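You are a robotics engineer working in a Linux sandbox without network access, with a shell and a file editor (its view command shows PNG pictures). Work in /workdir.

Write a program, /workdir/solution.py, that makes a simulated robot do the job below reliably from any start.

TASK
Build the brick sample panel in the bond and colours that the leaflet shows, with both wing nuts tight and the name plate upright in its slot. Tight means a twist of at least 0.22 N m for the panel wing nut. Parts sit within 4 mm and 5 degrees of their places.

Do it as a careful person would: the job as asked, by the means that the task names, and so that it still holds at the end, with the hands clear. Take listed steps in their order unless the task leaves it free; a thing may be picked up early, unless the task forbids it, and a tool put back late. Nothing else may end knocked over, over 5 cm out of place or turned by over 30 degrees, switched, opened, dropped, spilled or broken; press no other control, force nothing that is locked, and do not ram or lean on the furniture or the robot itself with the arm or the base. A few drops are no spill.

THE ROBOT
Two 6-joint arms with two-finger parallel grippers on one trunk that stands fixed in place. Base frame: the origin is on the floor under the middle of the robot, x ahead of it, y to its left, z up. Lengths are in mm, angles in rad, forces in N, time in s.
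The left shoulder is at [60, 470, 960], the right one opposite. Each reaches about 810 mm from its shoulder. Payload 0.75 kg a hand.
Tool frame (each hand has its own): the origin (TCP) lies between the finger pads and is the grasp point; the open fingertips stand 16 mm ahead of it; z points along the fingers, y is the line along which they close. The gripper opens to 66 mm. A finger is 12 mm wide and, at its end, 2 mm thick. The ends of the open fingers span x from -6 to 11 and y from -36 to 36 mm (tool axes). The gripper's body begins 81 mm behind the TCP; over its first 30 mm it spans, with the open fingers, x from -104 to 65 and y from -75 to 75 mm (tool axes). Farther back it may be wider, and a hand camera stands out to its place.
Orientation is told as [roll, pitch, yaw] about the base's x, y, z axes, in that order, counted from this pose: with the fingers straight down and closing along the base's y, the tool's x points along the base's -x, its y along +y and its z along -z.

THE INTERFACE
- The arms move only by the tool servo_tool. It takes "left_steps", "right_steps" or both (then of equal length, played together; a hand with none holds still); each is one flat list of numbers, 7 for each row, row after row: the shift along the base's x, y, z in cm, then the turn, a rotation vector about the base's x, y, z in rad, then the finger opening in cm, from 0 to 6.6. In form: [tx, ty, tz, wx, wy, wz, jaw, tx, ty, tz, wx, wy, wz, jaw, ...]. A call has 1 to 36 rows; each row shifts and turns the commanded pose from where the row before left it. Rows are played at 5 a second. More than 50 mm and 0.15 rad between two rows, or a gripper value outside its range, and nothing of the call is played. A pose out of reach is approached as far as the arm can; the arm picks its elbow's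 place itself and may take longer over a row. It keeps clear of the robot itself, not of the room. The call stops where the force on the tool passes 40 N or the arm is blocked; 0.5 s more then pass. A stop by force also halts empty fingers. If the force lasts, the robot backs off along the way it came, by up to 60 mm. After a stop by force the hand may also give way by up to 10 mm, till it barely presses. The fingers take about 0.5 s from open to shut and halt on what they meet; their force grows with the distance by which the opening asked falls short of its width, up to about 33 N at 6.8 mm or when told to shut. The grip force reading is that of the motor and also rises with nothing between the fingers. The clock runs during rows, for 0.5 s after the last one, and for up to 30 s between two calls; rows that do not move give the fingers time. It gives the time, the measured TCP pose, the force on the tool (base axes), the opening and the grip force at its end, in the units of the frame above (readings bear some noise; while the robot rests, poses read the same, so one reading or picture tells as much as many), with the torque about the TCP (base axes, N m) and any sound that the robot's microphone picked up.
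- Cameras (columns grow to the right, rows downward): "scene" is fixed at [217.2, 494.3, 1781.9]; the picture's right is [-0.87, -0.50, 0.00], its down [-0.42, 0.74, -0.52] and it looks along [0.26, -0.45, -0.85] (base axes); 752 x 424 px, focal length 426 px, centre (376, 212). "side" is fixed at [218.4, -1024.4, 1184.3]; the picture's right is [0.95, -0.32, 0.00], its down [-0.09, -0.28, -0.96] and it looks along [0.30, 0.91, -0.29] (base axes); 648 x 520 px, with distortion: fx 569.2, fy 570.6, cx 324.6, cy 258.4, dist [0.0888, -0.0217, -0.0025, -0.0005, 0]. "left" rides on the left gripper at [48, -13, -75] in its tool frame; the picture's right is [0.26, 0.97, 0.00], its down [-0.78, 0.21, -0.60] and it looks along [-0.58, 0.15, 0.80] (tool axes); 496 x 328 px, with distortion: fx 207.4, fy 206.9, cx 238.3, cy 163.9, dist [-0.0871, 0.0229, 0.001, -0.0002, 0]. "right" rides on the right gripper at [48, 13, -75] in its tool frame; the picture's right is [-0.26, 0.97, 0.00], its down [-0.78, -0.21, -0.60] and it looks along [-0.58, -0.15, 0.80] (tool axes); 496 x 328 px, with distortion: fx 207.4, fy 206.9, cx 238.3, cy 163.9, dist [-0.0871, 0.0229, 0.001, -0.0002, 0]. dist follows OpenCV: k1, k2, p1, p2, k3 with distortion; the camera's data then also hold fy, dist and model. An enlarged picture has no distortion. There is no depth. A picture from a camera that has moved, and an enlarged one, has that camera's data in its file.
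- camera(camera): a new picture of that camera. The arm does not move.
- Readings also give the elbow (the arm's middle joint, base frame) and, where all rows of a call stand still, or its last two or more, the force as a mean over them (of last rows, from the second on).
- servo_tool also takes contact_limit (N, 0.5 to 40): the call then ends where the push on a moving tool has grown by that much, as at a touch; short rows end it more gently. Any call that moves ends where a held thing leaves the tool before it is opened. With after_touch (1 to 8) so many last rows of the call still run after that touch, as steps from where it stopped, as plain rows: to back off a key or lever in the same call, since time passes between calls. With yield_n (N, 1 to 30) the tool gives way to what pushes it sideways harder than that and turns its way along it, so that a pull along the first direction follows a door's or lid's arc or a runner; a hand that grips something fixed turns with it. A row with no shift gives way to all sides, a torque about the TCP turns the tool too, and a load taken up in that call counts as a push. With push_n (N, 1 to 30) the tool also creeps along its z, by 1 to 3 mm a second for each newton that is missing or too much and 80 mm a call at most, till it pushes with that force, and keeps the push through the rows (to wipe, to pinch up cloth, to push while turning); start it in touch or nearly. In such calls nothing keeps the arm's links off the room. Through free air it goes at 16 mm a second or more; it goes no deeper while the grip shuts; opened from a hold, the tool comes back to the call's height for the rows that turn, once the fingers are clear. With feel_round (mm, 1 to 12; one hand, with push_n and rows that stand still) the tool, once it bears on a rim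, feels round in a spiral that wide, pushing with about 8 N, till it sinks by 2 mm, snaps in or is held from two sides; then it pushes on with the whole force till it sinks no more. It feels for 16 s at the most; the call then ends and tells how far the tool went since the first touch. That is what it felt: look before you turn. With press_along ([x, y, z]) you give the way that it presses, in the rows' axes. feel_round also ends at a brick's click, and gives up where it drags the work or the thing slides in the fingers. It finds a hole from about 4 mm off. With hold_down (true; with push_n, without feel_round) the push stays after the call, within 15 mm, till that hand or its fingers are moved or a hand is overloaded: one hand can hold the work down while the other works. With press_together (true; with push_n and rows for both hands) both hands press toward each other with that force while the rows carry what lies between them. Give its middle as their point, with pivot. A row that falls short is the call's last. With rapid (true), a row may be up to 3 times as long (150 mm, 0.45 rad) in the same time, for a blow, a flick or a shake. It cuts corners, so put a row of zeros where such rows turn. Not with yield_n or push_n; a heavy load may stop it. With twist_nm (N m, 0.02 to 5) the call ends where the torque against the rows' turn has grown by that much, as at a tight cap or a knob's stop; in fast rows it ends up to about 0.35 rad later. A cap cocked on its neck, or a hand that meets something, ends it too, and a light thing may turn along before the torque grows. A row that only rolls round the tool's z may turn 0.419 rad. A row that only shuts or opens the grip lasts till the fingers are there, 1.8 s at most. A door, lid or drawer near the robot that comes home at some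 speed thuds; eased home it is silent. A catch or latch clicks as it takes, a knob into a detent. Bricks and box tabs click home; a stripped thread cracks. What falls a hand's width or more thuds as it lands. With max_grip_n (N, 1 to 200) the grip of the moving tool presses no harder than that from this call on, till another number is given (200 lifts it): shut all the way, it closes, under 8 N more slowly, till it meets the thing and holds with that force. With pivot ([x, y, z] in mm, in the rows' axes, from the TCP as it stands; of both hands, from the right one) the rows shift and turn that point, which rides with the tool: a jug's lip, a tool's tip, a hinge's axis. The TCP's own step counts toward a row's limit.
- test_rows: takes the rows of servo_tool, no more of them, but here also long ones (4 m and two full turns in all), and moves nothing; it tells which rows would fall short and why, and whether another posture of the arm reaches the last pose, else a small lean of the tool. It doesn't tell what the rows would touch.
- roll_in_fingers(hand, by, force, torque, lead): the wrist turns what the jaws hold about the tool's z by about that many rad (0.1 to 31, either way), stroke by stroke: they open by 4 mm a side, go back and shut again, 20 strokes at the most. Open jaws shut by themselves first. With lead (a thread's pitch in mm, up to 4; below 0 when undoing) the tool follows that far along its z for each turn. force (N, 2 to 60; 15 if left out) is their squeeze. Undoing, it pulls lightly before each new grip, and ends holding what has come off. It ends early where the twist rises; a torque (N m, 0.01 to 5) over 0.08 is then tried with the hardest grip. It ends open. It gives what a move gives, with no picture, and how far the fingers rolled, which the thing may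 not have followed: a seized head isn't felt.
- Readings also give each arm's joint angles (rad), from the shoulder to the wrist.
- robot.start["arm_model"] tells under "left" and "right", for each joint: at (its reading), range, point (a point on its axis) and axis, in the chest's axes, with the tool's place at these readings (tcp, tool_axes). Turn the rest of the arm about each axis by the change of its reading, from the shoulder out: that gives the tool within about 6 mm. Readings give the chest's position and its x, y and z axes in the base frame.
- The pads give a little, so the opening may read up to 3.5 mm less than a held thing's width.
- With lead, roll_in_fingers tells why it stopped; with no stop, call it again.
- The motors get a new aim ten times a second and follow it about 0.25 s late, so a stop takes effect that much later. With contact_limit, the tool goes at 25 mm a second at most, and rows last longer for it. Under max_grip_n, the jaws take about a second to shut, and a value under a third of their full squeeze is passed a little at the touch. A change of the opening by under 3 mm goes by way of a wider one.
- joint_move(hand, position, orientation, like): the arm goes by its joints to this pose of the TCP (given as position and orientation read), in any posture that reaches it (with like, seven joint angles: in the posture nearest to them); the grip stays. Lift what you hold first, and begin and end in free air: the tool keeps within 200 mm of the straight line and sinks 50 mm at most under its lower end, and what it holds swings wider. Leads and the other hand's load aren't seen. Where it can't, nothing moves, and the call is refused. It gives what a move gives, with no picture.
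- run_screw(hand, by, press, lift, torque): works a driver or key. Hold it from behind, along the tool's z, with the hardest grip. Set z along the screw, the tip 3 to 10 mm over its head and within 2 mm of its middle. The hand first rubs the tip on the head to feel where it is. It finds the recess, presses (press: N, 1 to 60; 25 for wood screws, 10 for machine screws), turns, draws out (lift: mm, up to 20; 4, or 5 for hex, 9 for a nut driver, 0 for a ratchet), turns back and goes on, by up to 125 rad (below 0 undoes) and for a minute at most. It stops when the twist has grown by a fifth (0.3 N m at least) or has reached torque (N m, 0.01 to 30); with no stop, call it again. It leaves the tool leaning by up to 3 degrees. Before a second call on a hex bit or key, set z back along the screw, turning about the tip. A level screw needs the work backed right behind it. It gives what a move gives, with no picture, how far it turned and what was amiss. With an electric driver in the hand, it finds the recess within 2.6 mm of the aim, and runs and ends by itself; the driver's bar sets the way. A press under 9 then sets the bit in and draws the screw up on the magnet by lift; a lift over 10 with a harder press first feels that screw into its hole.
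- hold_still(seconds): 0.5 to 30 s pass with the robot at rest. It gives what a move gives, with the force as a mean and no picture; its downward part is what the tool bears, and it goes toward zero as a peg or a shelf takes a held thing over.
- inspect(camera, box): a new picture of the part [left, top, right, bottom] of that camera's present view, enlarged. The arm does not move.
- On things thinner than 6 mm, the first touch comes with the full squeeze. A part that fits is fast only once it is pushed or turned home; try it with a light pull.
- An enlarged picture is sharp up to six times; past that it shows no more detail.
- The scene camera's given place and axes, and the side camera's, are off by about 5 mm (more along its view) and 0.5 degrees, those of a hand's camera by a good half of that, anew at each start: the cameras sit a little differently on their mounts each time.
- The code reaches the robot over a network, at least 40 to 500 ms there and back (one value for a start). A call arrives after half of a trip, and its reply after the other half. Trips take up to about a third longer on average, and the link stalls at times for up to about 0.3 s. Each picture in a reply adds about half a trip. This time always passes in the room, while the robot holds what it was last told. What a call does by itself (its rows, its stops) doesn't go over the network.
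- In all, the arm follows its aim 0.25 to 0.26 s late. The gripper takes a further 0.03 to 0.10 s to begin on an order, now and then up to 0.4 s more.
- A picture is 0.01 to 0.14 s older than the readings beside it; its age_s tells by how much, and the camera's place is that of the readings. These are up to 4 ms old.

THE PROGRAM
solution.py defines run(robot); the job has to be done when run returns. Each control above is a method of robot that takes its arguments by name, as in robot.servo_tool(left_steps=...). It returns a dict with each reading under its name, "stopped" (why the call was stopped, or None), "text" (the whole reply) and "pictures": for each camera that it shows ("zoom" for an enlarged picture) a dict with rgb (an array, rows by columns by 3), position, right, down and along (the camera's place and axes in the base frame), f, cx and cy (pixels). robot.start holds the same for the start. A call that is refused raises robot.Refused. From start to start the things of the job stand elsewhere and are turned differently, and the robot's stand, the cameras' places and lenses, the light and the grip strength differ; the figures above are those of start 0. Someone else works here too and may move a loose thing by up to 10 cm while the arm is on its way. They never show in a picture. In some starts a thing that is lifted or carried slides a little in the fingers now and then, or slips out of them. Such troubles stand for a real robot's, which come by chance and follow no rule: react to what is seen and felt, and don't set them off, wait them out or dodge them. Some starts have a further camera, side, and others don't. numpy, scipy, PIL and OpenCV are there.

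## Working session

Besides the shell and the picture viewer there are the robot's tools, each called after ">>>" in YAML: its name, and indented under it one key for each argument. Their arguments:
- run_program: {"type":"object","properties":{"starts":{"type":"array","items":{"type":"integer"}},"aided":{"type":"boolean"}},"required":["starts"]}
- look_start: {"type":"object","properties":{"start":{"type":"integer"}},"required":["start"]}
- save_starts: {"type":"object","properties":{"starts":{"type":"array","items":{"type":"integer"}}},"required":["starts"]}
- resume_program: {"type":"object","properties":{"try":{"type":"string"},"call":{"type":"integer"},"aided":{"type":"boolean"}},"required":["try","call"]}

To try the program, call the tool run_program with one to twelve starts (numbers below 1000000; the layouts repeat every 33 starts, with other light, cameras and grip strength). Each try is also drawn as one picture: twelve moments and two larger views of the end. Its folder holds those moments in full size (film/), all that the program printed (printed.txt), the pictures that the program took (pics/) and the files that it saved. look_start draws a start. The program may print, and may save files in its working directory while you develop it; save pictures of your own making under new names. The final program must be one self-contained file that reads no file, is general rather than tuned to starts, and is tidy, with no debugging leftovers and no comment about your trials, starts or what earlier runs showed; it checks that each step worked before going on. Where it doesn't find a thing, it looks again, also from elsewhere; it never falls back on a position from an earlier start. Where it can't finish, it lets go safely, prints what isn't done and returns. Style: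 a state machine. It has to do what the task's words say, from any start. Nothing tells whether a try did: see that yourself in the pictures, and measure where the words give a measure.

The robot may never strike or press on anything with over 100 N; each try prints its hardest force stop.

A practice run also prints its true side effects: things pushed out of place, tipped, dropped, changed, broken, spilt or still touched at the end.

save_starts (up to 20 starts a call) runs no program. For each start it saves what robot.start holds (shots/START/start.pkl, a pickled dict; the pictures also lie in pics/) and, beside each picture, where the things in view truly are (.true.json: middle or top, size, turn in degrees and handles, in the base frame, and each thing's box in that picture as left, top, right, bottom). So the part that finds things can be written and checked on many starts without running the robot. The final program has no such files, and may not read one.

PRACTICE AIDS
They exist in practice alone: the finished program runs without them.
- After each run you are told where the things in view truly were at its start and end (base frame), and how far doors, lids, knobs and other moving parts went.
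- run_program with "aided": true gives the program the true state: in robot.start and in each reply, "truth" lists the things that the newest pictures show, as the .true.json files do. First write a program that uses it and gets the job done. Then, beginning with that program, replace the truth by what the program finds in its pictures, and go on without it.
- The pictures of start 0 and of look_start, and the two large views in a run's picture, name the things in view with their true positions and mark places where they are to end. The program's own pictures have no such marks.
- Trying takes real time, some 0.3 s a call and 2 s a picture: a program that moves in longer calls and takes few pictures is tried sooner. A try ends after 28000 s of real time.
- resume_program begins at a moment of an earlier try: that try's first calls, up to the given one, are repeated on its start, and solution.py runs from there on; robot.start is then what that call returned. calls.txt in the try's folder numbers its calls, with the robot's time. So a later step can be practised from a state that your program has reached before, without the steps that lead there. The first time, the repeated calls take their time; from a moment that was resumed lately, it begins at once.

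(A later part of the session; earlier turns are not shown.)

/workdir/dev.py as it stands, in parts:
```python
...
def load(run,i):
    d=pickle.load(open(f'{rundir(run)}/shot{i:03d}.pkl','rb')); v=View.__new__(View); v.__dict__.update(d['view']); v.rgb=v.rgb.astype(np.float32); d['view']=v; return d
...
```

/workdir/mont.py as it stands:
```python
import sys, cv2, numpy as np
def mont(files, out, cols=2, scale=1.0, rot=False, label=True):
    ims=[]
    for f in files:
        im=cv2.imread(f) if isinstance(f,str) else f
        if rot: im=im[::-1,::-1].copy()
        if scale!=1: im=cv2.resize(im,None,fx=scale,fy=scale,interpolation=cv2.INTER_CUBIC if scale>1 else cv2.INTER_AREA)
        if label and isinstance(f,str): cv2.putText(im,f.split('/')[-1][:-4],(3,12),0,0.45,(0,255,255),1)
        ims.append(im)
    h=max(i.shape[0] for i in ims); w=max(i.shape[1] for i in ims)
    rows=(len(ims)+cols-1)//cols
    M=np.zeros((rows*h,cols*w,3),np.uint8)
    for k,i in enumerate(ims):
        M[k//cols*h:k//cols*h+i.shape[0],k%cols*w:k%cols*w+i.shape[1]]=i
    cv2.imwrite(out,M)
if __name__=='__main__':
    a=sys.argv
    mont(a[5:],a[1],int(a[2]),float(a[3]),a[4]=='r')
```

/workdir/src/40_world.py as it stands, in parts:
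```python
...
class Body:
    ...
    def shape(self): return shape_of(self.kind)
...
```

```bash
cd /workdir; cat src/72_rails.py src/76_nuts.py src/80_steps.py; cat dev.py lib.py; cat solution.py; cat runs/036*/solution.py
```

```text
# Threading a rail. One hand lifts it from the table, the other takes it over from the front, with
# a level tool, sets one hole after the other on its rod and lets it down.
RAIL_HEIGHT=WEB+2*LIP
HOLES=np.array([[0,ROD_Y,LIP],[0,-ROD_Y,LIP]])
ROD_TIPS=np.array([[0,ROD_Y,ROD_TOP],[0,-ROD_Y,ROD_TOP]])
def rail_grips(hand,places):
    """Grips from above, at these distances from the middle toward the hand's side."""
    return [top_grip(RAIL_HEIGHT,RAIL_HEIGHT-1-5.4*np.sin(tilt),-hand.side*tilt,-hand.side*camera_side,along*hand.side)
        for along in places for tilt in np.array([30,40,45,20,10])*DEG for camera_side in (1,-1)]
def front_grip(hand,depth):
    return tool_with(pointing(-20*DEG*hand.side,np.pi/2,hand.side*np.pi/2),FINGERTIP,np.array([depth-RAIL_WIDTH/2,-2*hand.side,RAIL_HEIGHT/2]))
def over_rods(base,offsets):
    """A rail's pose when its left and right holes lie at these offsets from the rods' tips."""
    left,right=ROD_TIPS+offsets; y=unit(left-right)
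    return base.pose@tool_with(axes(EZ-y*y[2],y),HOLES[0],left)
def hole_offsets(base,rail): return apply(inverse(base.pose)@rail.pose,HOLES)-ROD_TIPS
def thread(hand,seat,deep):
    """Puts the held rail on the rods, the far hole first, and lets it drop on its seat; deep tells of a grip over its whole width."""
    world,rail,watcher=hand.world,hand.held,hand.other; far=int(hand.side>0); tips=apply(world.base.pose,ROD_TIPS)
    def offsets(at_far,at_near): return np.outer(np.roll([at_far,at_near],far),EZ)
    def at(offsets): return over_rods(world.base,offsets)@inverse(held)
    def look(both):
        world.look(watcher.name,tips[far],130)
        if both: world.look('scene',tips[1-far],150)
        dbg.say('holes',hole_offsets(world.base,rail))
    held=rail.local; lowest=(inverse(world.base.pose)@seat())[2,3]+LIP-ROD_TOP+(40 if deep else 13)
    watch(watcher,tips,tips[far]+[-150,70*watcher.side,70],room_needed(hand,[hand.pose]+[shifted(at(offsets(10,24)),[x,0,0]) for x in (0,-60,-120)]))
    hand.travel(at(offsets(25,39))); rail.loosen(pad_doubt(inverse(held),1.5,1))
    for _ in range(2):
        look(True); held=rail.local; hand.settle(at(offsets(6,20)),apply(held,HOLES),0.8,3)
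    for hole,aim in ((far,offsets(-7,9)),(1-far,np.maximum(offsets(-12,-9),lowest))):
        for _ in range(6):
            hand.move(at(aim),step=4,turn=0.02,touch=True); rail.loosen(doubt_of(0.3,(1,0.4,0.2))); look(hole!=far)
            seen=hole_offsets(world.base,rail)[hole]
            if seen[2]<-3: break
            aim[hole,:2]-=seen[:2]*[1,hole==far]
        else: raise Trouble('a hole of the rail does not go on its rod')
    hand.move(at(offsets(lowest,lowest)),step=12,touch=True); dbg.state(hand,'low'); dbg.true(rail)
    let_go(hand,seat(),doubt_of((1,1,3),(0.6,2,0.2)),world.base); hand.send([hand.aim]*4,np.linspace(18,52 if deep else 19,4))
    here=shifted(hand.pose,-10*deep*EZ); hand.move(back(here,28),back(here,50),step=7,touch=True)

class RailStep(Step):
    def __init__(self,world,course):
        super().__init__(world,'rail',f'the rail on course {course+1}')
        self.z,self.deep=course_floor(course)+SLIP_HEIGHT-LIP,course<len(COURSES)-1
    def seat(self): return self.world.base.pose@place(0,0,self.z)
    def fetch(self):
        self.hand=self.world.hands['right' if self.seat()[1,3]<0 else 'left']; giver=self.hand.other
        nearest=sorted(loose(self.world,'rail'),key=lambda rail:rail.pose[0,3])[:1]
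        self.part=fetch(giver,nearest,rail_grips(giver,[40]),lambda hand:rail_grips(hand,[0,25,50,70]))
        hand_over(giver,place(480,20*self.hand.side,960),front_grip(self.hand,RAIL_WIDTH+2 if self.deep else 11))
    def fit(self): thread(self.hand,self.seat,self.deep)
    def check(self):
        self.world.look(self.hand.other.name); self.world.look(self.hand.name)
        shift,turn=self.misfit(); dbg.true(self.part,'seated'); dbg.say('rel',shift,turn/DEG,self.part.match)
        return norm(shift)<3.5 and norm(turn)<4*DEG
# A wing nut. No wrist gets above the rods, so a level hand swings round the rod, a quarter turn at a time,
# with the wings in turn along its fingers and across them.
SWING_LEAN,SWING,SWING_JAW=87*DEG,45*DEG,58.
def bend_wrist(hand,way,jaw):
    """Takes the wrist through its straight posture, in the free air near the hand's home."""
    if hand.wrist!=way:
        q=np.array([0.25,-0.25,2.05,0,0.3*hand.wrist,0]); hand.travel(hand.pose_at(q),jaw)
        hand.play(list(np.linspace(hand.q,hand.q*[1,1,1,1,-1,1],5)[1:]))
    if hand.wrist!=way: raise Trouble(f'the {hand.name} wrist does not bend over')
def rod_foot(hand): return apply(hand.world.base.pose,[0,hand.side*ROD_Y,0])
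def facing(hand):
    d=rod_foot(hand)-shoulder(hand.side); return np.arctan2(d[1],d[0])
def at_wings(hand,swing,height):
    """The level tool round a nut whose underside is at this height."""
    return tool_with(pointing(facing(hand)+swing,SWING_LEAN),[FINGERTIP[0],0,-2],np.r_[rod_foot(hand)[:2],height+20])
# The steps of the job, in the leaflet's order
def panel_steps(world):
    return [step for course,kinds in enumerate(COURSES) for step in [SlipStep(world,course,number) for number in range(len(kinds))]+[RailStep(world,course)]]
import lib,pickle,time,glob,json,os,traceback
from lib import *
np.set_printoptions(precision=2,suppress=True,linewidth=220)
def f1(a,n=1): return '['+' '.join(f'{v:.{n}f}' for v in np.ravel(a))+']'
class Log:
    def __init__(s,n=0,pics=True): s.f=open('log.txt','w'); s.n=n; s.k=0; s.rec=[]; s.truth=None; s.t=0; s.pics=pics; s.t0=time.time(); s.pic=None; s.w=None
    def say(s,*a): print(f'#{s.n} {s.t:.0f}s',*[f1(x) if isinstance(x,np.ndarray) else round(x,2) if isinstance(x,float) else x for x in a],file=s.f,flush=True)
    def called(s,w,c,a,r):
        s.n+=1; s.t=r.get('time',s.t); s.w=w
        if r.get('truth'): s.truth=r['truth']
        for p in r.get('pictures',{}).values(): s.pic=p
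        extra=[l for l in r['text'].split('\n') if not l.startswith(('time','left_','right_','chest','pictures','truth','left joints','right joints','taken','stops so')) and 'an f, cx' not in l]
        if extra: s.say('TEXT',str(extra)[:260])
    def keep(s,w,name,view,tag=''):
        d=dict(view=view.__dict__|{'rgb':view.rgb.astype(np.uint8)},cam=name,tag=tag,eye=w.cameras[name].pose,scene=[(b.kind,b.pose) for b in w.bodies()],truth=s.truth,
            r={a:b for a,b in w.readings.items() if a not in('pictures','text','arm_model','truth')},n=s.n,load={h:w.hands[h].load for h in SIDE})
        pickle.dump(d,open(f'shot{s.k:03d}.pkl','wb')); s.k+=1; return s.k-1
    def learnt(s,w,name,view,start,quality,n,size):
        k=s.keep(w,name,view); now=w.mean; B=[w.hands[h] for h in SIDE if h==name]+[t for t in w.things if t.parent in w.hands.values()]
        after=[b.pose for b in B]; w.mean=start; before=[b.pose for b in B]; w.mean=now
        s.say('look',k,name,f'q{quality:.2f} n{n} x{size:.1f}',*[f"{getattr(b,'kind','hand')}{f1(difference(a,c)[:3])}{f1(difference(a,c)[3:]/DEG)}"+(f' m{b.match:.2f}' if getattr(b,'match',None) is not None else '') for b,a,c in zip(B,before,after)])
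    def played(s,h,start,qs,direction,touch,why):
        s.rec.append(dict(h=h.name,start=start,goal=qs[-1],q=h.q,aim=h.aim,d=direction,touch=touch,why=why,load=h.load,n=len(qs),F=h.reading('force'),M=h.reading('wrist_torque'),lag=h.lag.copy()))
    def snap(s,w,name,at=None,span=None,tag=''): s.say('snap',s.keep(w,name,w.picture(name,None if at is None else np.array(at,float),span),tag),name,tag)
    def state(s,h,tag=''): s.say(tag,h.name,h.pose[:3,3],'q',f1(h.q,2),'F',f1(h.reading('force')),'M',f1(h.reading('wrist_torque'),2),'gap',h.gap,h.reading('gripper_force'))
    def true(s,thing,tag=''):
        c=apply(thing.pose,(thing.shape.low+thing.shape.high)/2); name={'full':'brick slip','half':'half brick slip','rail':'joint rail','plate':'name plate','nut':'panel wing nut'}[thing.kind.split()[0]]
        t=min([t for t in s.truth or [] if t['name']==name],key=lambda t:norm(t['centre']-c),default=None)
        s.say(tag,thing.kind,'est',c,f'yaw {yaw_of(thing.pose)/DEG:.1f} tilt {tilt_of(thing.pose)/DEG:.1f}',*(('| true',f1(t['centre'],0),wrap(t['yaw']+90,180),t['tilt']) if t and norm(t['centre']-c)<120 else ()))
    def mark(s,obj,tag=''):
        w=getattr(obj,'world',obj); keep=w.robot,w.readings; w.robot=None; w.readings={a:b for a,b in w.readings.items() if a!='pictures'}
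        pickle.dump(obj,open(f'state{s.n:04d}.pkl','wb')); w.robot,w.readings=keep; s.say('MARK',tag,f'real {time.time()-s.t0:.0f}s')
    def close(s): pickle.dump(s.rec,open('rec.pkl','wb'))
def restore(robot,run,n):
    obj=pickle.load(open(glob.glob(f'/workdir/runs/{run}*/state{n:04d}.pkl')[0],'rb')); w=getattr(obj,'world',obj); w.robot=robot
    if 'left_position' in robot.start: w.readings=robot.start
    dbg.to.n=n; return obj
def session(robot,f):
    dbg.to=Log(); dbg.to.truth=robot.start.get('truth')
    try: f(robot)
    except Exception: dbg.say(traceback.format_exc()[-900:]); dbg.to.w and dbg.mark(dbg.to.w,'crash')
    finally: dbg.close()
def populate(w,truth,doubt=1.0):
    pl=[t for t in truth if t['name']=='name plate'][0]['centre']; B=place(pl[0]-20,pl[1]-335,740)
    w.base=w.add('base',B,lying(0.3,0.03)); w.table=w.add('table',np.eye(4),None,w.base); w.add('leaflet',place(35,-290,0),None,w.base); rank={}
    for t in sorted(truth,key=lambda t:t['centre'][0]):
        T=place(*t['centre'][:2],740,wrap(np.radians(t['yaw']+90),np.pi)); left=t['centre'][1]>0; d=lying(0.4*doubt,0.35*doubt)
        if t['name']=='brick slip':
            k=rank[left]=rank.get(left,-1)+1; w.add('full '+(['buff','brown','brown'],['brown','red','brown'])[left][k],T,d)
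        if t['name']=='half brick slip': w.add('half '+('red' if left else 'buff'),T,d)
        if t['name']=='joint rail': w.add('rail',T,d)
        if t['name']=='name plate': w.add('holder',T,d); w.add('plate',shifted(T,5*EZ),d)
        if t['name']=='panel wing nut': w.add('nut',T,d)
def begin(robot):
    w=World(robot); populate(w,robot.start['truth'])
    for h in w.hands.values(): w.learn(h.name,w.lenses[h.name],h.fingers)
    for n in w.lenses: w.learn(n,w.lenses[n])
    for h in w.hands.values(): h.take_over()
    return w,w.hands['left'],w.hands['right']
def last(k=-1): return sorted(glob.glob('/workdir/runs/*'))[k]
def rundir(run): return last() if run=='-' else glob.glob(f'/workdir/runs/{run}*')[0]
def load(run,i):
    d=pickle.load(open(f'{rundir(run)}/shot{i:03d}.pkl','rb')); v=View.__new__(View); v.__dict__.update(d['view']); v.rgb=v.rgb.astype(np.float32); d['view']=v; return d
def draw(view,eye,scene,scale=1.5,edges=True,gain=1,black=False):
    im=cv2.resize(np.clip(view.rgb[:,:,::-1]*gain,0,255).astype(np.uint8),None,fx=scale,fy=scale,interpolation=cv2.INTER_CUBIC if scale>1 else cv2.INTER_AREA)
    if edges:
        p=Pieces(view,eye,scene,range(len(scene)))
        if len(p):
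            for n,h,k in zip(p.middle,p.half,matches(*p.steps(4,3))):
                a,b=[tuple((((view.pixel(n+s*h*0.6)+0.5)*scale-0.5)*16).astype(int)) for s in (-1,1)]
                cv2.line(im,a,b,(0,255,0) if k>0.25 else (255,0,255),1,cv2.LINE_AA,4)
    if black:
        px=np.mgrid[2:view.size[0]:6,2:view.size[1]:6].reshape(2,-1).T; k=cast(scene,eye[:3,3],view.rays(eye,px))[1]
        for kind,col in (('black',(0,128,255)),('paper',(255,128,0))):
            for q in px[k==PAINT[kind]]: cv2.circle(im,tuple((q*scale).astype(int)),1,col,-1)
    return im
class Fake:
    """offline robot that only has a start"""
    def __init__(s,n): s.start=pickle.load(open(f'/workdir/shots/{n}/start.pkl','rb')); s.truth=[]; seen=set(); [ (s.truth.append(t),seen.add(str(t['centre']))) for f in sorted(glob.glob(f'/workdir/shots/{n}/pics/*.true.json')) for t in json.load(open(f))['things'] if str(t['centre']) not in seen]

def offline(quiet=False):
    """no robot: the joints go where they are told, and what is believed is true"""
    class Off(Log):
        def __init__(s): s.n=0; s.t=0; s.truth=None; s.rec=[]; s.w=None; s.looks=0
        def say(s,*a):
            if not quiet: print(f'{s.t:.0f}s',*[f1(x) if isinstance(x,np.ndarray) else round(x,2) if isinstance(x,float) else x for x in a])
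        def mark(s,*a): pass
        def snap(s,*a,**k): pass
        def true(s,*a): pass
        def state(s,*a): pass
        def close(s): pass
    dbg.to=Off()
    def send(h,aims,jaws,**o):
        r=h.world.readings=dict(h.world.readings); dbg.to.t+=0.7+0.2*len(h.rows(aims,jaws)); r['time']+=1; h.aim,h.jaw=aims[-1],jaws[-1]; gap=h.jaw; dbg.to.w=h.world
        for t in h.world.things:
            if t.kind.split()[0] in MASS:
                T=inverse(t.pose)@h.pose; line=apply(T,FINGERTIP-4*EZ+np.arange(-35,35,0.25)[:,None]*EY)
                inside=((line>t.shape.low)&(line<t.shape.high)).all(1)
                if inside[90:190].any(): gap=max(gap,inside.sum()/4,20 if t.kind[:4]=='half' else 0)
        r[h.name+'_finger_gap']=gap
    def play(h,qs,jaw=None,touch=False,**o):
        aims=list(qs); h.aim=h.q; h.world.readings=dict(h.world.readings); h.world.readings[h.name+'_joint angles']=np.insert(qs[-1],2,0)
        return send(h,aims,np.broadcast_to(h.jaw if jaw is None else jaw,len(qs)))
    def learn(w,*a,**k):
        dbg.to.looks+=1
        for t in w.things: t.match=0.7
        return 0.7
    def locate(w,thing,poses,doubt,views): thing.put(poses[0],doubt,thing.parent); thing.match=0.7
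    World.locate=locate
    Hand.send,Hand.play,Hand.take_over,World.learn,World.picture=send,play,lambda h:None,learn,lambda *a,**k:None
def fake_world(n):
    r=Fake(n); w=World(r); populate(w,r.truth); return w,w.hands['left'],w.hands['right']
"""development loader: all parts of src in one namespace, with the logging hooks"""
import glob as _g
class _Quiet:
    def __getattr__(self,k): return lambda *a,**k: None
class _Dbg:
    to=_Quiet()
    def __getattr__(self,k): return getattr(self.to,k)
dbg=_Dbg()
for _f in sorted(_g.glob('/workdir/src/*.py')): exec(compile(open(_f).read(),_f,'exec'),globals())
import sys; sys.path.insert(0,'/workdir')
from dev import *
def run(robot): session(robot,test)
def test(robot):
    w=World(robot); truth=[]
    for h in w.hands.values(): w.learn(h.name,w.lenses[h.name],h.fingers); h.take_over()
    L,R=w.hands.values()
    for h in (R,L): h.travel(parked(h),0)
    dbg.mark(w,'parked')
    dbg.keep(w,'scene',w.mosaic(list(itertools.product((320,820),(-570,520),(740,800))),1.3),'mosaic')
    dbg.snap(w,'scene',tag='whole'); truth=list(robot.start['truth']); seen=[]
    for h,spots in ((L,[(480,300),(660,300)]),(R,[(500,-420),(560,-100)])):
        for x,y in spots:
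            c=np.array([x,y,760.]); h.travel(viewpoint(h,c+[[a,b,0] for a in (-150,0,150) for b in (-110,110)],[min(x-130,420),y*0.9,1150],[]),0); dbg.snap(w,h.name,tag='over')
        if h is L: h.travel(home(h))
    populate(w,truth)
    for i,n in ((1,'scene'),(5,'right')): pass
    w.look('scene'); w.look('right'); w.look('left'); dbg.mark(w,'known')
    for step in panel_steps(w)[:2]:
        dbg.say('STEP',step.name); step.fetch(); step.fit(); ok=step.check()
        if not ok: step.mend(); ok=step.check()
        if not ok: return
    w.look('scene')
import sys; sys.path.insert(0,'/workdir')
from dev import *
def run(robot): session(robot,test)
def test(robot):
    w=restore(robot,'013',74); L,R=w.hands['left'],w.hands['right']; h=R
    for a in (L,R): a.lag=np.tile([0.,1.,1.,1.],(6,1)); a.lag_cov=np.tile(np.diag([0.002,0.2,0.3,0.2])**2,(6,1,1))
    nut=h.held; p=nut.pose; let_go(h,p,doubt_of(1,(1,1,10)),w.base); h.rest(); h.grip(40); h.move(back(h.pose,45))
    def truth():
        t=[t for t in dbg.truth or [] if 'nut' in t['name']]; return t[0] if t else dict(yaw=0,centre=[0,0,1024])
    def rep(tag):
        nut.put(place(*rod_foot(h)[:2],nut.pose[2,3],(truth()['yaw']+90)*DEG),doubt_of((0.2,0.2,1),(0.3,0.3,40 if 0 else 3)),w.base); dbg.snap(w,'left',middle_of(nut),70,tag)
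        nut.put(place(*rod_foot(h)[:2],nut.pose[2,3],(truth()['yaw']+90)*DEG),doubt_of((0.2,0.2,1),(0.3,0.3,3)),w.base); w.look('right'); dbg.true(nut,tag)
    bend_wrist(h,-1,SWING_JAW); dbg.state(h,'bent'); z=p[2,3]
    h.travel(back(at_wings(h,0,z+5),60),SWING_JAW); rep('before'); h.move(at_wings(h,0,z)); rep('in'); h.settle(at_wings(h,0,z)); dbg.mark(w,'in')
    def arc(a,b,dz=0): return [at_wings(h,s,z+dz) for s in np.linspace(a,b,int(abs(b-a)/0.12)+2)[1:]]
    now=0
    for stroke in range(9):
        start=wrap(truth()['yaw']*DEG-facing(h)-25*DEG,np.pi/2)+25*DEG; start=min(start,SWING)
        h.play([h.joints_for(T) for T in arc(now,start)],SWING_JAW); dbg.say('miss',difference(at_wings(h,start,z),h.pose)[:3])
        h.grip(0); dbg.state(h,f'shut at {start/DEG:.0f}')
        why=h.play([h.joints_for(T) for T in arc(start,-SWING,-2)],touch=True); now=-SWING; dbg.state(h,why); dbg.say('miss',difference(at_wings(h,now,z),h.pose)*[1,1,1,57,57,57])
        h.grip(SWING_JAW); rep(f'stroke {stroke}'); z=nut.pose[2,3]
```

```bash
cd /workdir; for d in runs/042_start*; do echo $d; grep -E "TEXT|rel|landed|gap \[|hover|Trace|Error|MARK" $d/log.txt | grep -v shut | cut -c1-190; done | head -170
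```

```text
runs/042_start1
#4 10s MARK parked real 7s
#21 32s MARK known real 43s
#34 52s hover full brown est [657.4 43.1 850.0] yaw 0.4 tilt 30.1 | true [656 42 850] 0.0 30
#40 60s landed [-8.3 -7.9 -101.2 101.8 -0.9 -2.2] 4 11
#42 62s landed [-8.3 -8.5 -99.6 103.4 -1.3 -2.4] 4 12.2
#44 63s landed [-8.4 -8.6 -100.3 102.7 0.7 -0.5] 4 13.4
#46 65s landed [-9.5 -9.1 -100.6 102.4 0.5 -0.8] 4 14.6
#52 70s rel [1.0 0.2 -0.0] [-0.1 -0.7 0.0] 0.74
#65 92s hover full brown est [661.4 -159.4 852.6] yaw -0.1 tilt 17.5 | true [661 -161 853] 0.0 17
#69 97s gap [-9.1 -9.0 -99.8 103.2 40.7 41.0]
#73 102s landed [-10.6 -11.8 -99.6 103.4 0.0 1.1] 4 11
#79 108s rel [0.6 1.4 0.7] [-0.1 -0.6 -0.1] 0.69
runs/042_start11
#4 10s MARK parked real 8s
#21 30s MARK known real 41s
#33 49s hover full brown est [614.3 87.4 857.1] yaw 0.1 tilt 16.4 | true [614 88 857] 0.0 16
#39 57s landed [-11.4 -10.0 -102.8 100.2 3.3 0.9] 4 11
#41 59s landed [-11.9 -10.8 -103.3 99.7 -0.2 -1.2] 7 11
#47 64s rel [0.0 -0.5 0.5] [-0.0 -1.0 0.1] 0.76
#60 87s hover full brown est [612.4 -112.7 853.1] yaw -0.2 tilt 16.0 | true [612 -112 853] 0.0 16
#64 92s gap [-12.6 -14.1 -101.9 101.1 27.9 27.1]
#68 97s landed [-8.7 -9.3 -101.8 101.2 0.1 1.0] 4 11
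#70 98s landed [-9.2 -9.7 -101.8 101.2 -1.3 0.7] 4 12.2
#76 103s rel [-0.2 0.3 0.5] [0.0 -0.3 0.0] 0.71
runs/042_start12
#4 11s MARK parked real 9s
#19 35s MARK known real 43s
#30 57s hover full brown est [616.8 88.2 859.2] yaw 0.0 tilt 16.4 | true [617 89 859] 0.0 16
#36 67s landed [-12.3 -10.9 -103.0 100.0 2.2 0.6] 4 11
#42 73s rel [0.3 -0.4 0.3] [0.0 -0.6 0.2] 0.77
#53 96s hover full brown est [612.7 -112.9 855.6] yaw -0.3 tilt 16.6 | true [612 -112 856] 0.0 16
#57 103s gap [-9.9 -10.6 -101.4 101.6 35.8 35.2]
#61 109s landed [-10.1 -11.4 -100.1 102.9 -0.4 0.9] 4 11
#67 115s rel [-0.8 0.6 0.2] [0.1 0.9 0.1] 0.46
runs/042_start14
#4 10s MARK parked real 8s
#21 31s MARK known real 43s
#34 51s hover full brown est [613.5 88.4 848.0] yaw 0.1 tilt 15.5 | true [613 88 848] 0.0 14
#40 58s landed [-10.7 -11.3 -102.6 100.3 1.5 -0.3] 4 11
#46 63s rel [-0.4 -0.8 -0.4] [-0.1 2.0 -0.1] 0.63
#60 86s hover full brown est [611.1 -112.0 851.6] yaw 0.5 tilt 16.0 | true [611 -111 852] 0.0 16
#64 90s gap [-10.8 -11.5 -101.4 101.6 31.5 30.3]
#68 95s landed [-9.6 -10.7 -100.7 102.3 -1.1 0.1] 4 11
#74 100s rel [-0.2 0.7 0.1] [-0.1 0.0 0.1] 0.41
runs/042_start17
#4 11s MARK parked real 8s
#21 32s MARK known real 43s
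#33 53s hover full brown est [661.5 41.1 841.9] yaw 0.1 tilt 28.8 | true [663 37 853] -1.0 30
#39 62s landed [-8.7 -9.8 -101.3 101.7 -0.1 -2.0] 4 11
#41 63s landed [-9.2 -10.2 -101.8 101.1 0.7 -0.9] 4 12.2
#47 69s rel [0.2 -0.4 0.1] [-0.1 -0.2 -0.0] 0.55
#61 94s hover full brown est [662.1 -161.5 855.2] yaw -0.3 tilt 19.9 | true [662 -161 856] 0.0 19
#65 98s gap [-6.5 -7.4 -100.7 102.3 41.0 42.3]
#69 104s landed [-8.4 -9.0 -100.9 102.1 -0.3 0.6] 4 11
#71 105s landed [-9.8 -10.1 -100.8 102.2 -0.0 0.9] 4 12.2
#77 111s rel [0.5 0.7 0.1] [0.0 -0.9 -0.0] 0.46
runs/042_start4
#4 10s MARK parked real 9s
#19 28s MARK known real 39s
#30 45s hover full brown est [655.4 38.8 854.1] yaw 0.3 tilt 31.8 | true [655 38 854] 0.0 32
#36 52s landed [-9.9 -8.5 -101.4 101.5 -1.3 -2.0] 4 11
#38 54s landed [-9.8 -9.2 -100.3 102.7 -2.3 -2.4] 4 12.2
#44 59s rel [1.4 1.2 -0.5] [-0.0 -0.3 0.1] 0.72
#55 79s hover full brown est [662.4 -161.4 854.1] yaw -0.2 tilt 17.9 | true [662 -162 854] 0.0 18
#59 83s gap [-13.0 -13.4 -100.4 102.6 31.6 30.6]
#63 87s landed [-9.5 -10.6 -99.7 103.3 -0.4 0.7] 4 11
#69 92s rel [0.1 1.1 0.6] [-0.0 -0.5 0.1] 0.61
runs/042_start5
#4 11s MARK parked real 9s
#21 34s MARK known real 49s
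#35 58s hover full brown est [615.4 85.0 850.0] yaw -0.2 tilt 16.0 | true [615 86 850] 0.0 15
#41 67s landed [-11.1 -10.2 -102.0 101.0 0.1 -2.0] 4 11
#47 73s rel [0.1 -0.0 0.2] [-0.1 -0.9 0.1] 0.74
#60 98s hover full brown est [609.8 -110.8 853.9] yaw -0.1 tilt 15.9 | true [609 -111 854] 0.0 15
#63 102s gap [-11.2 -13.1 -100.8 102.2 33.6 35.2]
#67 108s landed [-11.0 -12.2 -100.7 102.3 -1.2 -0.3] 4 11
#73 114s rel [-0.4 0.6 0.4] [0.0 -0.2 -0.0] 0.7
runs/042_start6
#4 11s MARK parked real 7s
#21 36s MARK known real 46s
#32 58s hover full brown est [611.0 88.7 858.6] yaw -0.2 tilt 16.0 | true [610 89 859] 0.0 16
#38 68s landed [-10.7 -9.6 -101.9 101.1 -0.0 -1.1] 4 11
#44 75s rel [0.8 -0.3 0.4] [0.0 -0.7 0.0] 0.77
#55 99s hover full brown est [613.6 -110.7 851.1] yaw -0.2 tilt 16.9 | true [613 -111 851] 0.0 17
#59 106s gap [-11.8 -13.3 -101.4 101.6 28.0 26.0]
#63 112s landed [-10.5 -11.9 -100.5 102.5 1.1 2.5] 4 11
#65 114s landed [-9.3 -10.6 -100.7 102.3 -0.1 1.9] 4 10
#71 121s rel [0.2 0.6 0.2] [0.1 -0.2 -0.1] 0.46
runs/042_start8
#4 10s MARK parked real 8s
#21 29s MARK known real 43s
#33 48s hover full brown est [609.9 89.0 858.5] yaw 0.3 tilt 16.1 | true [610 88 858] 0.0 16
#39 55s landed [-8.0 -8.0 -101.8 101.2 0.7 0.1] 4 11
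#41 56s landed [-10.4 -10.2 -101.4 101.6 0.9 0.6] 4 12.2
#47 61s rel [-0.1 -0.6 0.5] [-0.1 -0.4 -0.0] 0.73
#59 81s hover full brown est [615.9 -109.5 856.7] yaw 0.5 tilt 17.2 | true [616 -110 856] 0.0 17
#63 85s gap [-9.8 -10.6 -101.6 101.4 31.7 31.4]
#67 90s landed [-9.7 -10.1 -100.0 103.0 0.2 1.6] 4 11
#73 95s rel [0.4 0.5 0.4] [0.0 -0.2 -0.0] 0.46
runs/042_start9
#4 10s MARK parked real 7s
#21 30s MARK known real 44s
#34 51s hover full brown est [617.3 92.2 852.3] yaw 0.2 tilt 17.1 | true [617 92 852] 0.0 17
#40 58s landed [-9.7 -9.3 -103.1 99.9 1.3 -0.4] 4 11
#46 64s rel [0.3 0.3 0.2] [-0.1 -0.8 0.1] 0.68
#57 85s hover full brown est [614.5 -111.3 854.6] yaw -0.3 tilt 16.2 | true [614 -112 854] 0.0 16
#61 90s gap [-8.8 -9.6 -100.4 102.6 36.4 37.4]
#65 94s landed [-8.1 -9.4 -101.2 101.8 0.2 0.9] 4 11
#67 96s landed [-10.0 -10.3 -101.5 101.5 0.3 0.9] 4 12.2
#73 102s rel [-0.2 0.4 0.4] [0.0 -0.0 -0.0] 0.67
```

```bash
cd /workdir; cat runs/042_start4/log.txt | cut -c1-200; cat show.py; ls runs/042_start4
```

```text
#0 0s look 0 left q0.75 n32 x1.8 hand[0.0 0.0 0.0][0.0 0.0 0.0]
#1 1s look 1 right q0.70 n32 x1.9 hand[0.0 0.0 0.0][0.0 0.0 0.0]
#4 10s MARK parked real 9s
#7 10s snap 3 scene whole
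#9 16s snap 4 left over
#11 18s snap 5 left over
#14 24s snap 6 right over
#16 28s snap 7 right over
#17 28s look 8 scene q0.61 n485 x1.2
#18 28s look 9 right q0.57 n434 x1.4 hand[-0.1 1.8 -0.4][-1.0 -1.2 0.7]
#19 28s look 10 left q0.58 n265 x1.9 hand[-1.7 -4.2 2.2][-2.7 1.1 1.5]
#19 28s MARK known real 39s
#19 28s STEP the full brown slip 1 of course 1
#19 28s left lean 30.0
#19 28s right lean inf
#19 28s pick full brown left [420.1 295.0 740.0] z [0.0 -0.5 -0.9] skew 0.0
#21 33s look 11 left q0.66 n171 x2.3 hand[2.4 2.9 0.3][-0.5 -0.0 0.4]
#21 33s seen full brown est [420.2 294.8 768.5] yaw 1.1 tilt 0.0 | true [420 295 768] 1.0 0
#23 35s look 12 left q0.69 n166 x1.6 hand[-0.5 0.6 -0.3][-0.1 0.2 -0.1]
#24 36s miss [-0.6 -0.6 -0.9]
#25 37s shut left [419.8 305.3 793.1] q [0.21 0.44 2.06 0.78 0.70 1.11] F [1.4 1.0 5.1] M [0.10 0.17 -0.11] gap 19.7 22.8
#26 39s lean [32.0 32.0 4.0]
#29 45s look 13 right q0.63 n344 x2.4 hand[2.1 -1.3 0.4][0.0 0.2 -0.4] full brown[0.4 -0.5 -1.7][0.0 0.3 0.4] m0.72
#30 45s look 14 left q0.59 n236 x2.2 hand[-1.8 -2.0 0.6][-0.0 0.0 -0.1] full brown[-2.3 -1.8 1.4][-0.1 0.1 -0.5] m0.82
#30 45s hover full brown est [655.4 38.8 854.1] yaw 0.3 tilt 31.8 | true [655 38 854] 0.0 32
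#30 45s lean [30.0 30.0 8.0]
#34 50s look 15 right q0.64 n215 x1.6 hand[0.0 0.1 -0.2][-0.0 -0.1 0.1] full brown[0.1 1.1 -1.1][0.0 0.1 0.0] m0.65
#35 50s look 16 left q0.66 n188 x1.3 hand[0.1 -0.3 -0.1][0.0 -0.1 0.0] full brown[-0.0 -0.1 0.1][0.0 0.1 0.1] m0.86
#35 50s low full brown est [654.7 39.4 785.2] yaw 0.1 tilt 29.1 | true [654 39 785] 0.0 30
#35 50s edge [-9.9 -10.4 -104.7 98.3 0.5 2.2]
#36 52s landed [-9.9 -8.5 -101.4 101.5 -1.3 -2.0] 4 11
#37 52s snap 17 right 
#37 52s  full brown est [654.9 43.1 782.1] yaw -0.4 tilt 30.5 | true [654 42 783] 0.0 31
#38 54s landed [-9.8 -9.2 -100.3 102.7 -2.3 -2.4] 4 12.2
#39 54s snap 18 right 
#39 54s  full brown est [654.7 44.2 781.5] yaw -0.2 tilt 30.3 | true [654 43 783] 0.0 31
#43 59s look 19 right q0.59 n329 x2.8 hand[0.6 -1.3 0.6][0.1 -0.1 -0.1]
#44 59s look 20 left q0.57 n284 x3.8 hand[-0.8 0.3 -0.1][-0.1 0.4 0.1]
#44 59s stood full brown est [671.5 44.1 782.2] yaw 0.0 tilt 0.3 | true [671 43 782] 0.0 0
#44 59s rel [1.4 1.2 -0.5] [-0.0 -0.3 0.1] 0.72
#44 59s STEP the full brown slip 2 of course 1
#44 59s left lean inf
#44 59s right lean 18.0
#44 59s pick full brown right [466.9 -445.0 740.0] z [0.0 0.3 -0.9] skew 0.0
#46 64s look 21 right q0.45 n209 x1.9 hand[-0.9 0.6 1.6][0.1 -0.0 -0.2]
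#46 64s seen full brown est [467.0 -444.9 768.5] yaw -6.0 tilt 0.0 | true [467 -445 768] -6.0 0
#48 66s look 22 right q0.45 n182 x1.6 hand[0.7 -0.1 1.0][0.0 -0.1 -0.1]
#49 68s miss [-0.5 0.3 -0.8]
#50 68s shut right [465.2 -453.4 794.4] q [-0.14 0.49 1.89 0.50 0.84 1.22] F [-0.6 0.1 1.5] M [-0.14 -0.07 0.02] gap 19.8 22.8
#51 70s lean [18.0 18.0 4.0]
#54 79s look 23 left q0.58 n487 x3.2 hand[1.1 1.7 -0.6][0.1 0.2 0.2] full brown[0.4 -0.7 0.6][-0.3 0.0 -0.3] m0.81
#55 79s look 24 right q0.57 n207 x1.0 hand[-0.3 -0.1 -0.0][-0.1 0.1 -0.0] full brown[-0.5 0.5 0.2][0.2 -0.0 0.3] m0.93
#55 79s hover full brown est [662.4 -161.4 854.1] yaw -0.2 tilt 17.9 | true [662 -162 854] 0.0 18
#55 79s lean [16.0 18.0 8.0]
#59 83s look 25 left q0.57 n346 x1.7 hand[0.0 -0.1 -0.2][-0.0 0.1 -0.0] full brown[0.7 -0.4 0.7][0.0 -0.5 -0.0] m0.72
#59 83s gap [-13.0 -13.4 -100.4 102.6 31.6 30.6]
#61 84s look 26 left q0.61 n442 x1.8 hand[0.0 0.2 -0.6][0.0 0.1 0.0] full brown[-0.2 0.2 -0.6][-0.1 -0.2 -0.2] m0.78
#62 84s look 27 right q0.63 n185 x2.0 hand[-0.5 0.3 0.0][-0.1 0.1 -0.0] full brown[-0.5 0.4 0.1][0.1 0.5 0.2] m0.84
#62 84s low full brown est [663.2 -161.6 791.5] yaw -0.1 tilt 16.2 | true [663 -163 792] 0.0 16
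#62 84s edge [-8.5 -8.2 -100.1 102.9 7.7 7.9]
#63 87s landed [-9.5 -10.6 -99.7 103.3 -0.4 0.7] 4 11
#64 87s snap 28 left 
#64 87s  full brown est [661.3 -161.4 783.9] yaw 0.3 tilt 16.5 | true [661 -163 784] 0.0 17
#68 92s look 29 left q0.60 n491 x2.2 hand[0.3 0.0 0.9][-0.1 -0.0 0.0]
#69 92s look 30 right q0.48 n304 x3.2 hand[0.3 -1.3 0.0][-0.0 0.1 -0.3]
#69 92s stood full brown est [670.0 -161.9 782.6] yaw 0.1 tilt 0.5 | true [670 -163 782] 0.0 0
#69 92s rel [0.1 1.1 0.6] [-0.0 -0.5 0.1] 0.61
#70 92s look 31 scene q0.58 n331 x0.4
"""show.py run idx cols scale [flags: e edges, b black, g gain, f flip hand pictures] [out]"""
import sys
from dev import *
from mont import mont
a=sys.argv; fl=a[5] if len(a)>5 else ''
N=len(glob.glob(rundir(a[1])+"/shot*.pkl")); idx=range(N) if a[2]=="all" else eval(a[2]); ims=[]
for i in idx:
    c=load(a[1],i); v=c['view']; im=draw(v,c['eye'],[(shape_of(k),T) for k,T in c['scene']],float(a[4])*(1 if c['cam'] in SIDE else 496/v.size[0]),'e' in fl,min(2.5,130/v.rgb.mean()) if 'g' in fl else 1,'b' in fl)
    if c['cam'] in SIDE and c['eye'][2,1]>0.3: im=im[::-1,::-1].copy()
    cv2.putText(im,f"{i} {c['cam']} {c['tag']}",(3,14),0,0.5,(0,255,255),1); ims.append(im[:int(340*float(a[4]))] if 0 else im)
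mont(ims,a[6] if len(a)>6 else 'v/a.png',int(a[3]))
calls.txt
film
film.png
log.txt
pics
printed.txt
rec.pkl
shot000.pkl
shot001.pkl
shot002.pkl
shot003.pkl
shot004.pkl
shot005.pkl
shot006.pkl
shot007.pkl
shot008.pkl
shot009.pkl
shot010.pkl
shot011.pkl
shot012.pkl
shot013.pkl
shot014.pkl
shot015.pkl
shot016.pkl
shot017.pkl
shot018.pkl
shot019.pkl
shot020.pkl
shot021.pkl
shot022.pkl
shot023.pkl
shot024.pkl
shot025.pkl
shot026.pkl
shot027.pkl
shot028.pkl
shot029.pkl
shot030.pkl
shot031.pkl
solution.py
state0004.pkl
state0019.pkl
```

```bash
cd /workdir; sed -n 8,32p runs/042_start17/log.txt | cut -c1-200; cat > t5.py <<'E'
from dev import *
from mont import mont
ims=[]
for n in (1,4,5,6,8,9,11,12,14,17):
    c=load(f'042_start{n}/'[:-1] if n!=1 else '042_start1',2) if 0 else None
    d=pickle.load(open(f'runs/042_start{n}/shot002.pkl','rb')); im=d['view']['rgb'][:,:,::-1]; print(n,im.shape,d['eye'][:3,3])
    s=min(640/im.shape[1],480/im.shape[0]); im=cv2.resize(im,None,fx=s,fy=s,interpolation=cv2.INTER_AREA); cv2.putText(im,str(n),(3,14),0,0.5,(0,255,255),1); ims.append(im)
mont(ims[:9],'v/a.png',3)
E
python3 t5.py; cat mont.py
```

```text
#18 32s snap 7 right over
#19 32s look 8 scene q0.56 n446 x1.7
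#20 32s look 9 right q0.61 n319 x1.8 hand[1.3 -1.7 -4.5][-2.2 0.3 2.3]
#21 32s look 10 left q0.49 n335 x4.3 hand[-0.6 1.2 -4.4][1.6 3.0 -3.7]
#21 32s MARK known real 43s
#21 32s STEP the full brown slip 1 of course 1
#21 32s left lean 28.0
#21 32s right lean inf
#21 32s pick full brown left [399.9 305.0 740.0] z [0.0 -0.5 -0.9] skew 0.0
#23 38s look 11 left q0.58 n161 x4.3 hand[2.5 -4.4 7.5][-1.3 0.4 -0.8]
#23 38s seen full brown est [399.7 304.9 768.5] yaw 9.0 tilt 0.0 | true [400 305 768] 9.0 0
#25 39s look 12 left q0.56 n151 x1.8 hand[-0.0 0.1 0.4][-0.2 0.2 0.0]
#27 42s miss [-0.7 0.1 -0.4]
#28 43s shut left [398.5 316.4 793.3] q [0.18 0.34 2.25 0.96 0.52 1.16] F [-5.6 1.7 4.9] M [-0.22 0.05 -0.03] gap 19.5 32.3
#29 45s lean [30.0 30.0 4.0]
#32 53s look 13 right q0.63 n338 x3.3 hand[2.0 -2.0 2.1][-0.7 -0.3 0.3] full brown[3.1 -0.9 -3.9][-0.0 0.2 -0.3] m0.65
#33 53s look 14 left q0.41 n228 x3.4 hand[2.6 3.0 -2.6][0.1 -0.0 0.2] full brown[1.3 1.3 -0.8][0.2 0.3 0.4] m0.76
#33 53s hover full brown est [661.5 41.1 841.9] yaw 0.1 tilt 28.8 | true [663 37 853] -1.0 30
#33 53s lean [28.0 28.0 4.0]
#37 58s look 15 right q0.63 n233 x5.1 hand[-0.6 0.7 -0.4][-0.0 -0.0 0.1] full brown[3.0 -0.6 5.4][-0.5 -0.4 0.3] m0.61
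#38 58s look 16 left q0.44 n186 x5.2 hand[-2.5 -2.5 1.9][0.2 -0.1 -0.4] full brown[-2.8 -2.3 2.3][-0.3 -0.1 -0.6] m0.63
#38 58s low full brown est [656.8 35.0 802.5] yaw -0.1 tilt 28.6 | true [657 35 800] 0.0 28
#38 58s edge [-8.3 -7.9 -109.9 93.1 20.3 16.8]
#39 62s landed [-8.7 -9.8 -101.3 101.7 -0.1 -2.0] 4 11
#40 62s snap 17 right 
1 (719, 812, 3) [ 161.3  629.2 1666. ]
4 (806, 694, 3) [ 299.6 -726.6 1721.3]
5 (733, 765, 3) [ 772.4 -640.4 1675.6]
6 (762, 823, 3) [-216.1 -993.6 2322. ]
8 (694, 807, 3) [ 807.6 -583.3 1688.2]
9 (741, 856, 3) [-275.9  900.3 2345.9]
11 (705, 772, 3) [ 165.  -841.4 1498.9]
12 (765, 702, 3) [ 288.2 -760.8 1620.4]
14 (713, 845, 3) [ 733.4  476.1 1814.1]
17 (736, 896, 3) [   6.4 -536.9 1733.3]
import sys, cv2, numpy as np
def mont(files, out, cols=2, scale=1.0, rot=False, label=True):
    ims=[]
    for f in files:
        im=cv2.imread(f) if isinstance(f,str) else f
        if rot: im=im[::-1,::-1].copy()
        if scale!=1: im=cv2.resize(im,None,fx=scale,fy=scale,interpolation=cv2.INTER_CUBIC if scale>1 else cv2.INTER_AREA)
        if label and isinstance(f,str): cv2.putText(im,f.split('/')[-1][:-4],(3,12),0,0.45,(0,255,255),1)
        ims.append(im)
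    h=max(i.shape[0] for i in ims); w=max(i.shape[1] for i in ims)
    rows=(len(ims)+cols-1)//cols
    M=np.zeros((rows*h,cols*w,3),np.uint8)
    for k,i in enumerate(ims):
        M[k//cols*h:k//cols*h+i.shape[0],k%cols*w:k%cols*w+i.shape[1]]=i
    cv2.imwrite(out,M)
if __name__=='__main__':
    a=sys.argv
    mont(a[5:],a[1],int(a[2]),float(a[3]),a[4]=='r')
```

View /workdir/v/a.png

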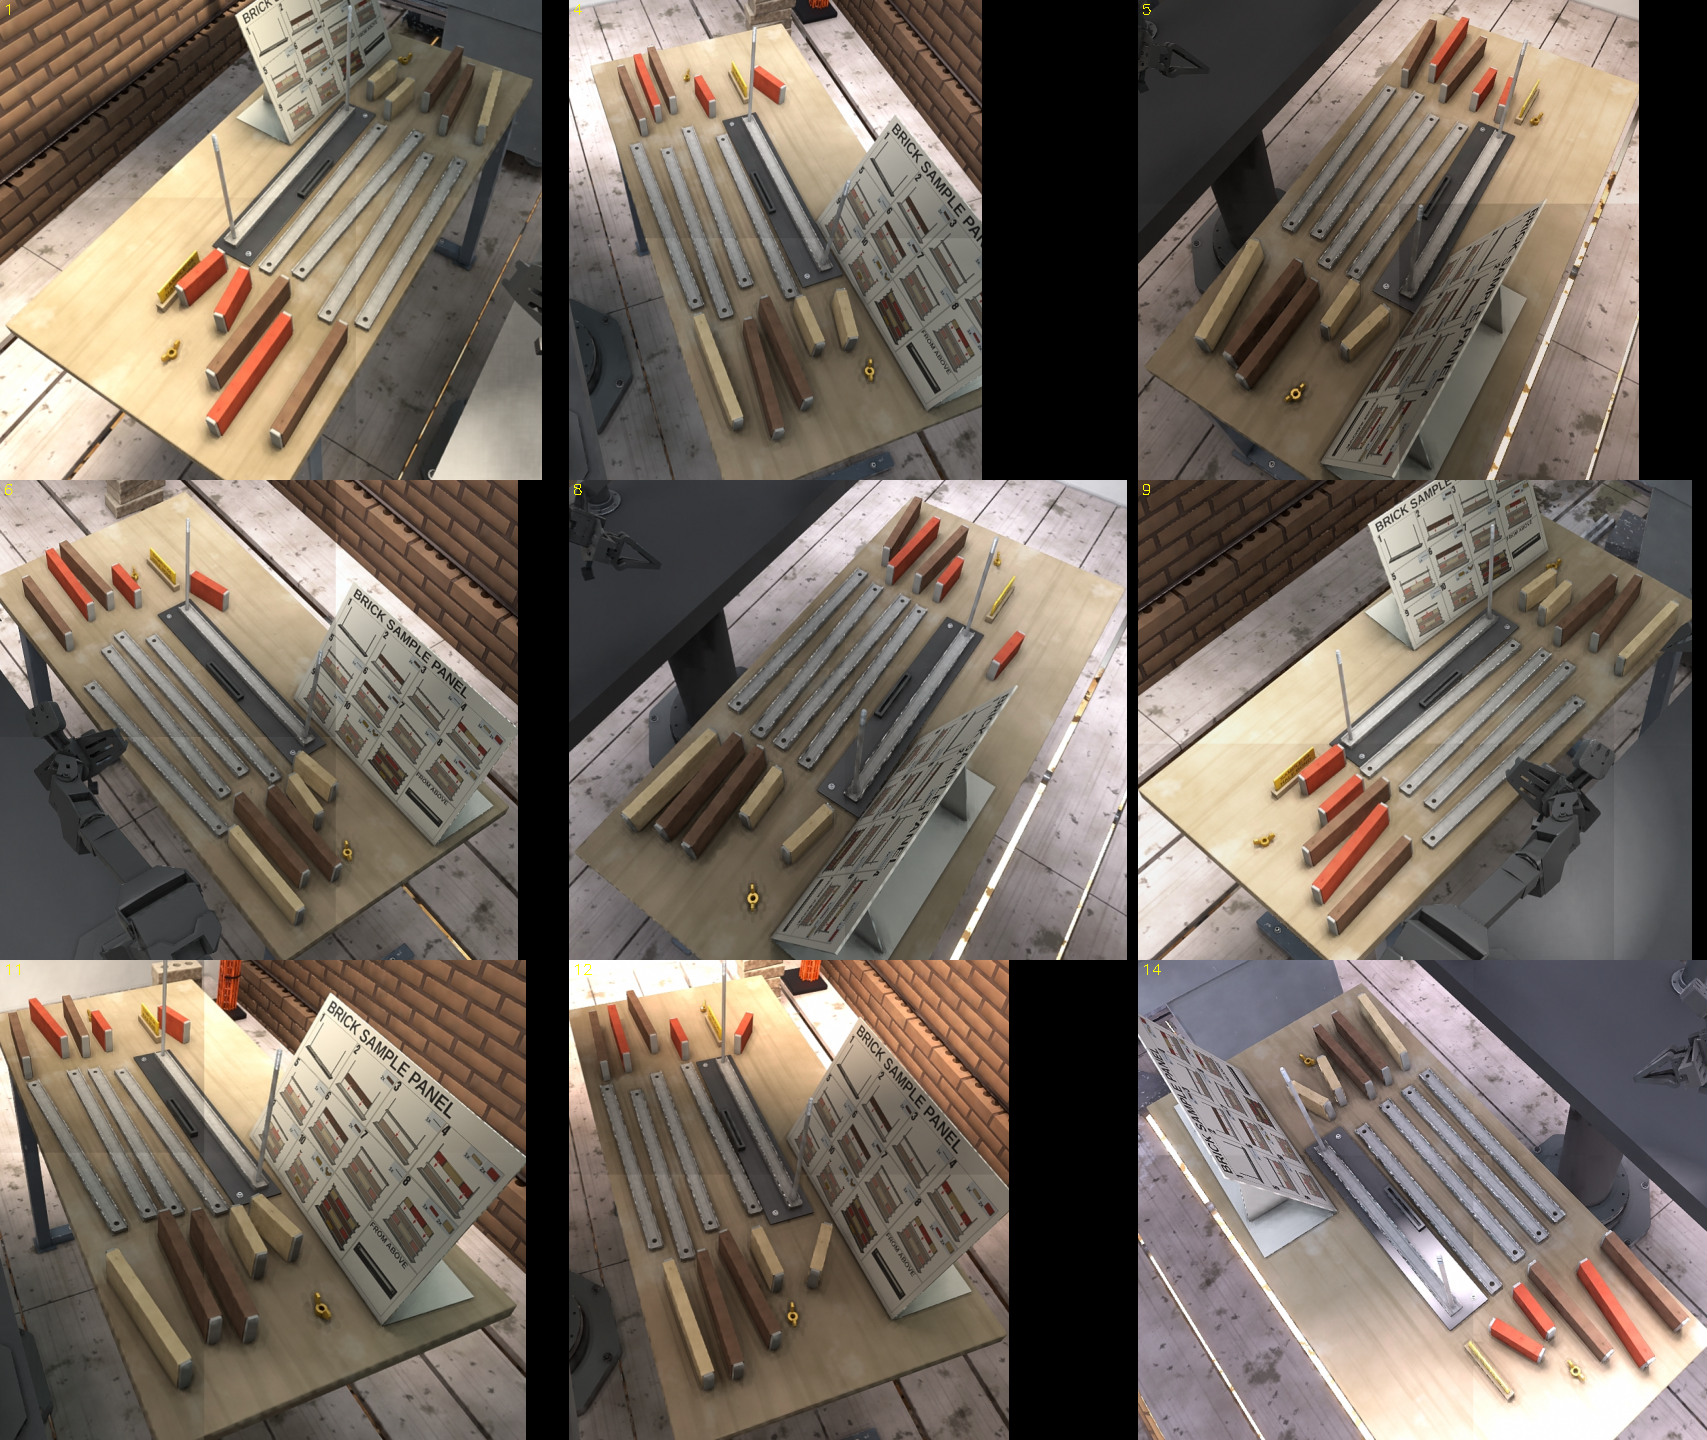

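```bash
cd /workdir; python3 show.py 042_start17 "[0,10,11,12,13,14,15,16,20]" 3 1.15 eg
```

```text
(no output)
```

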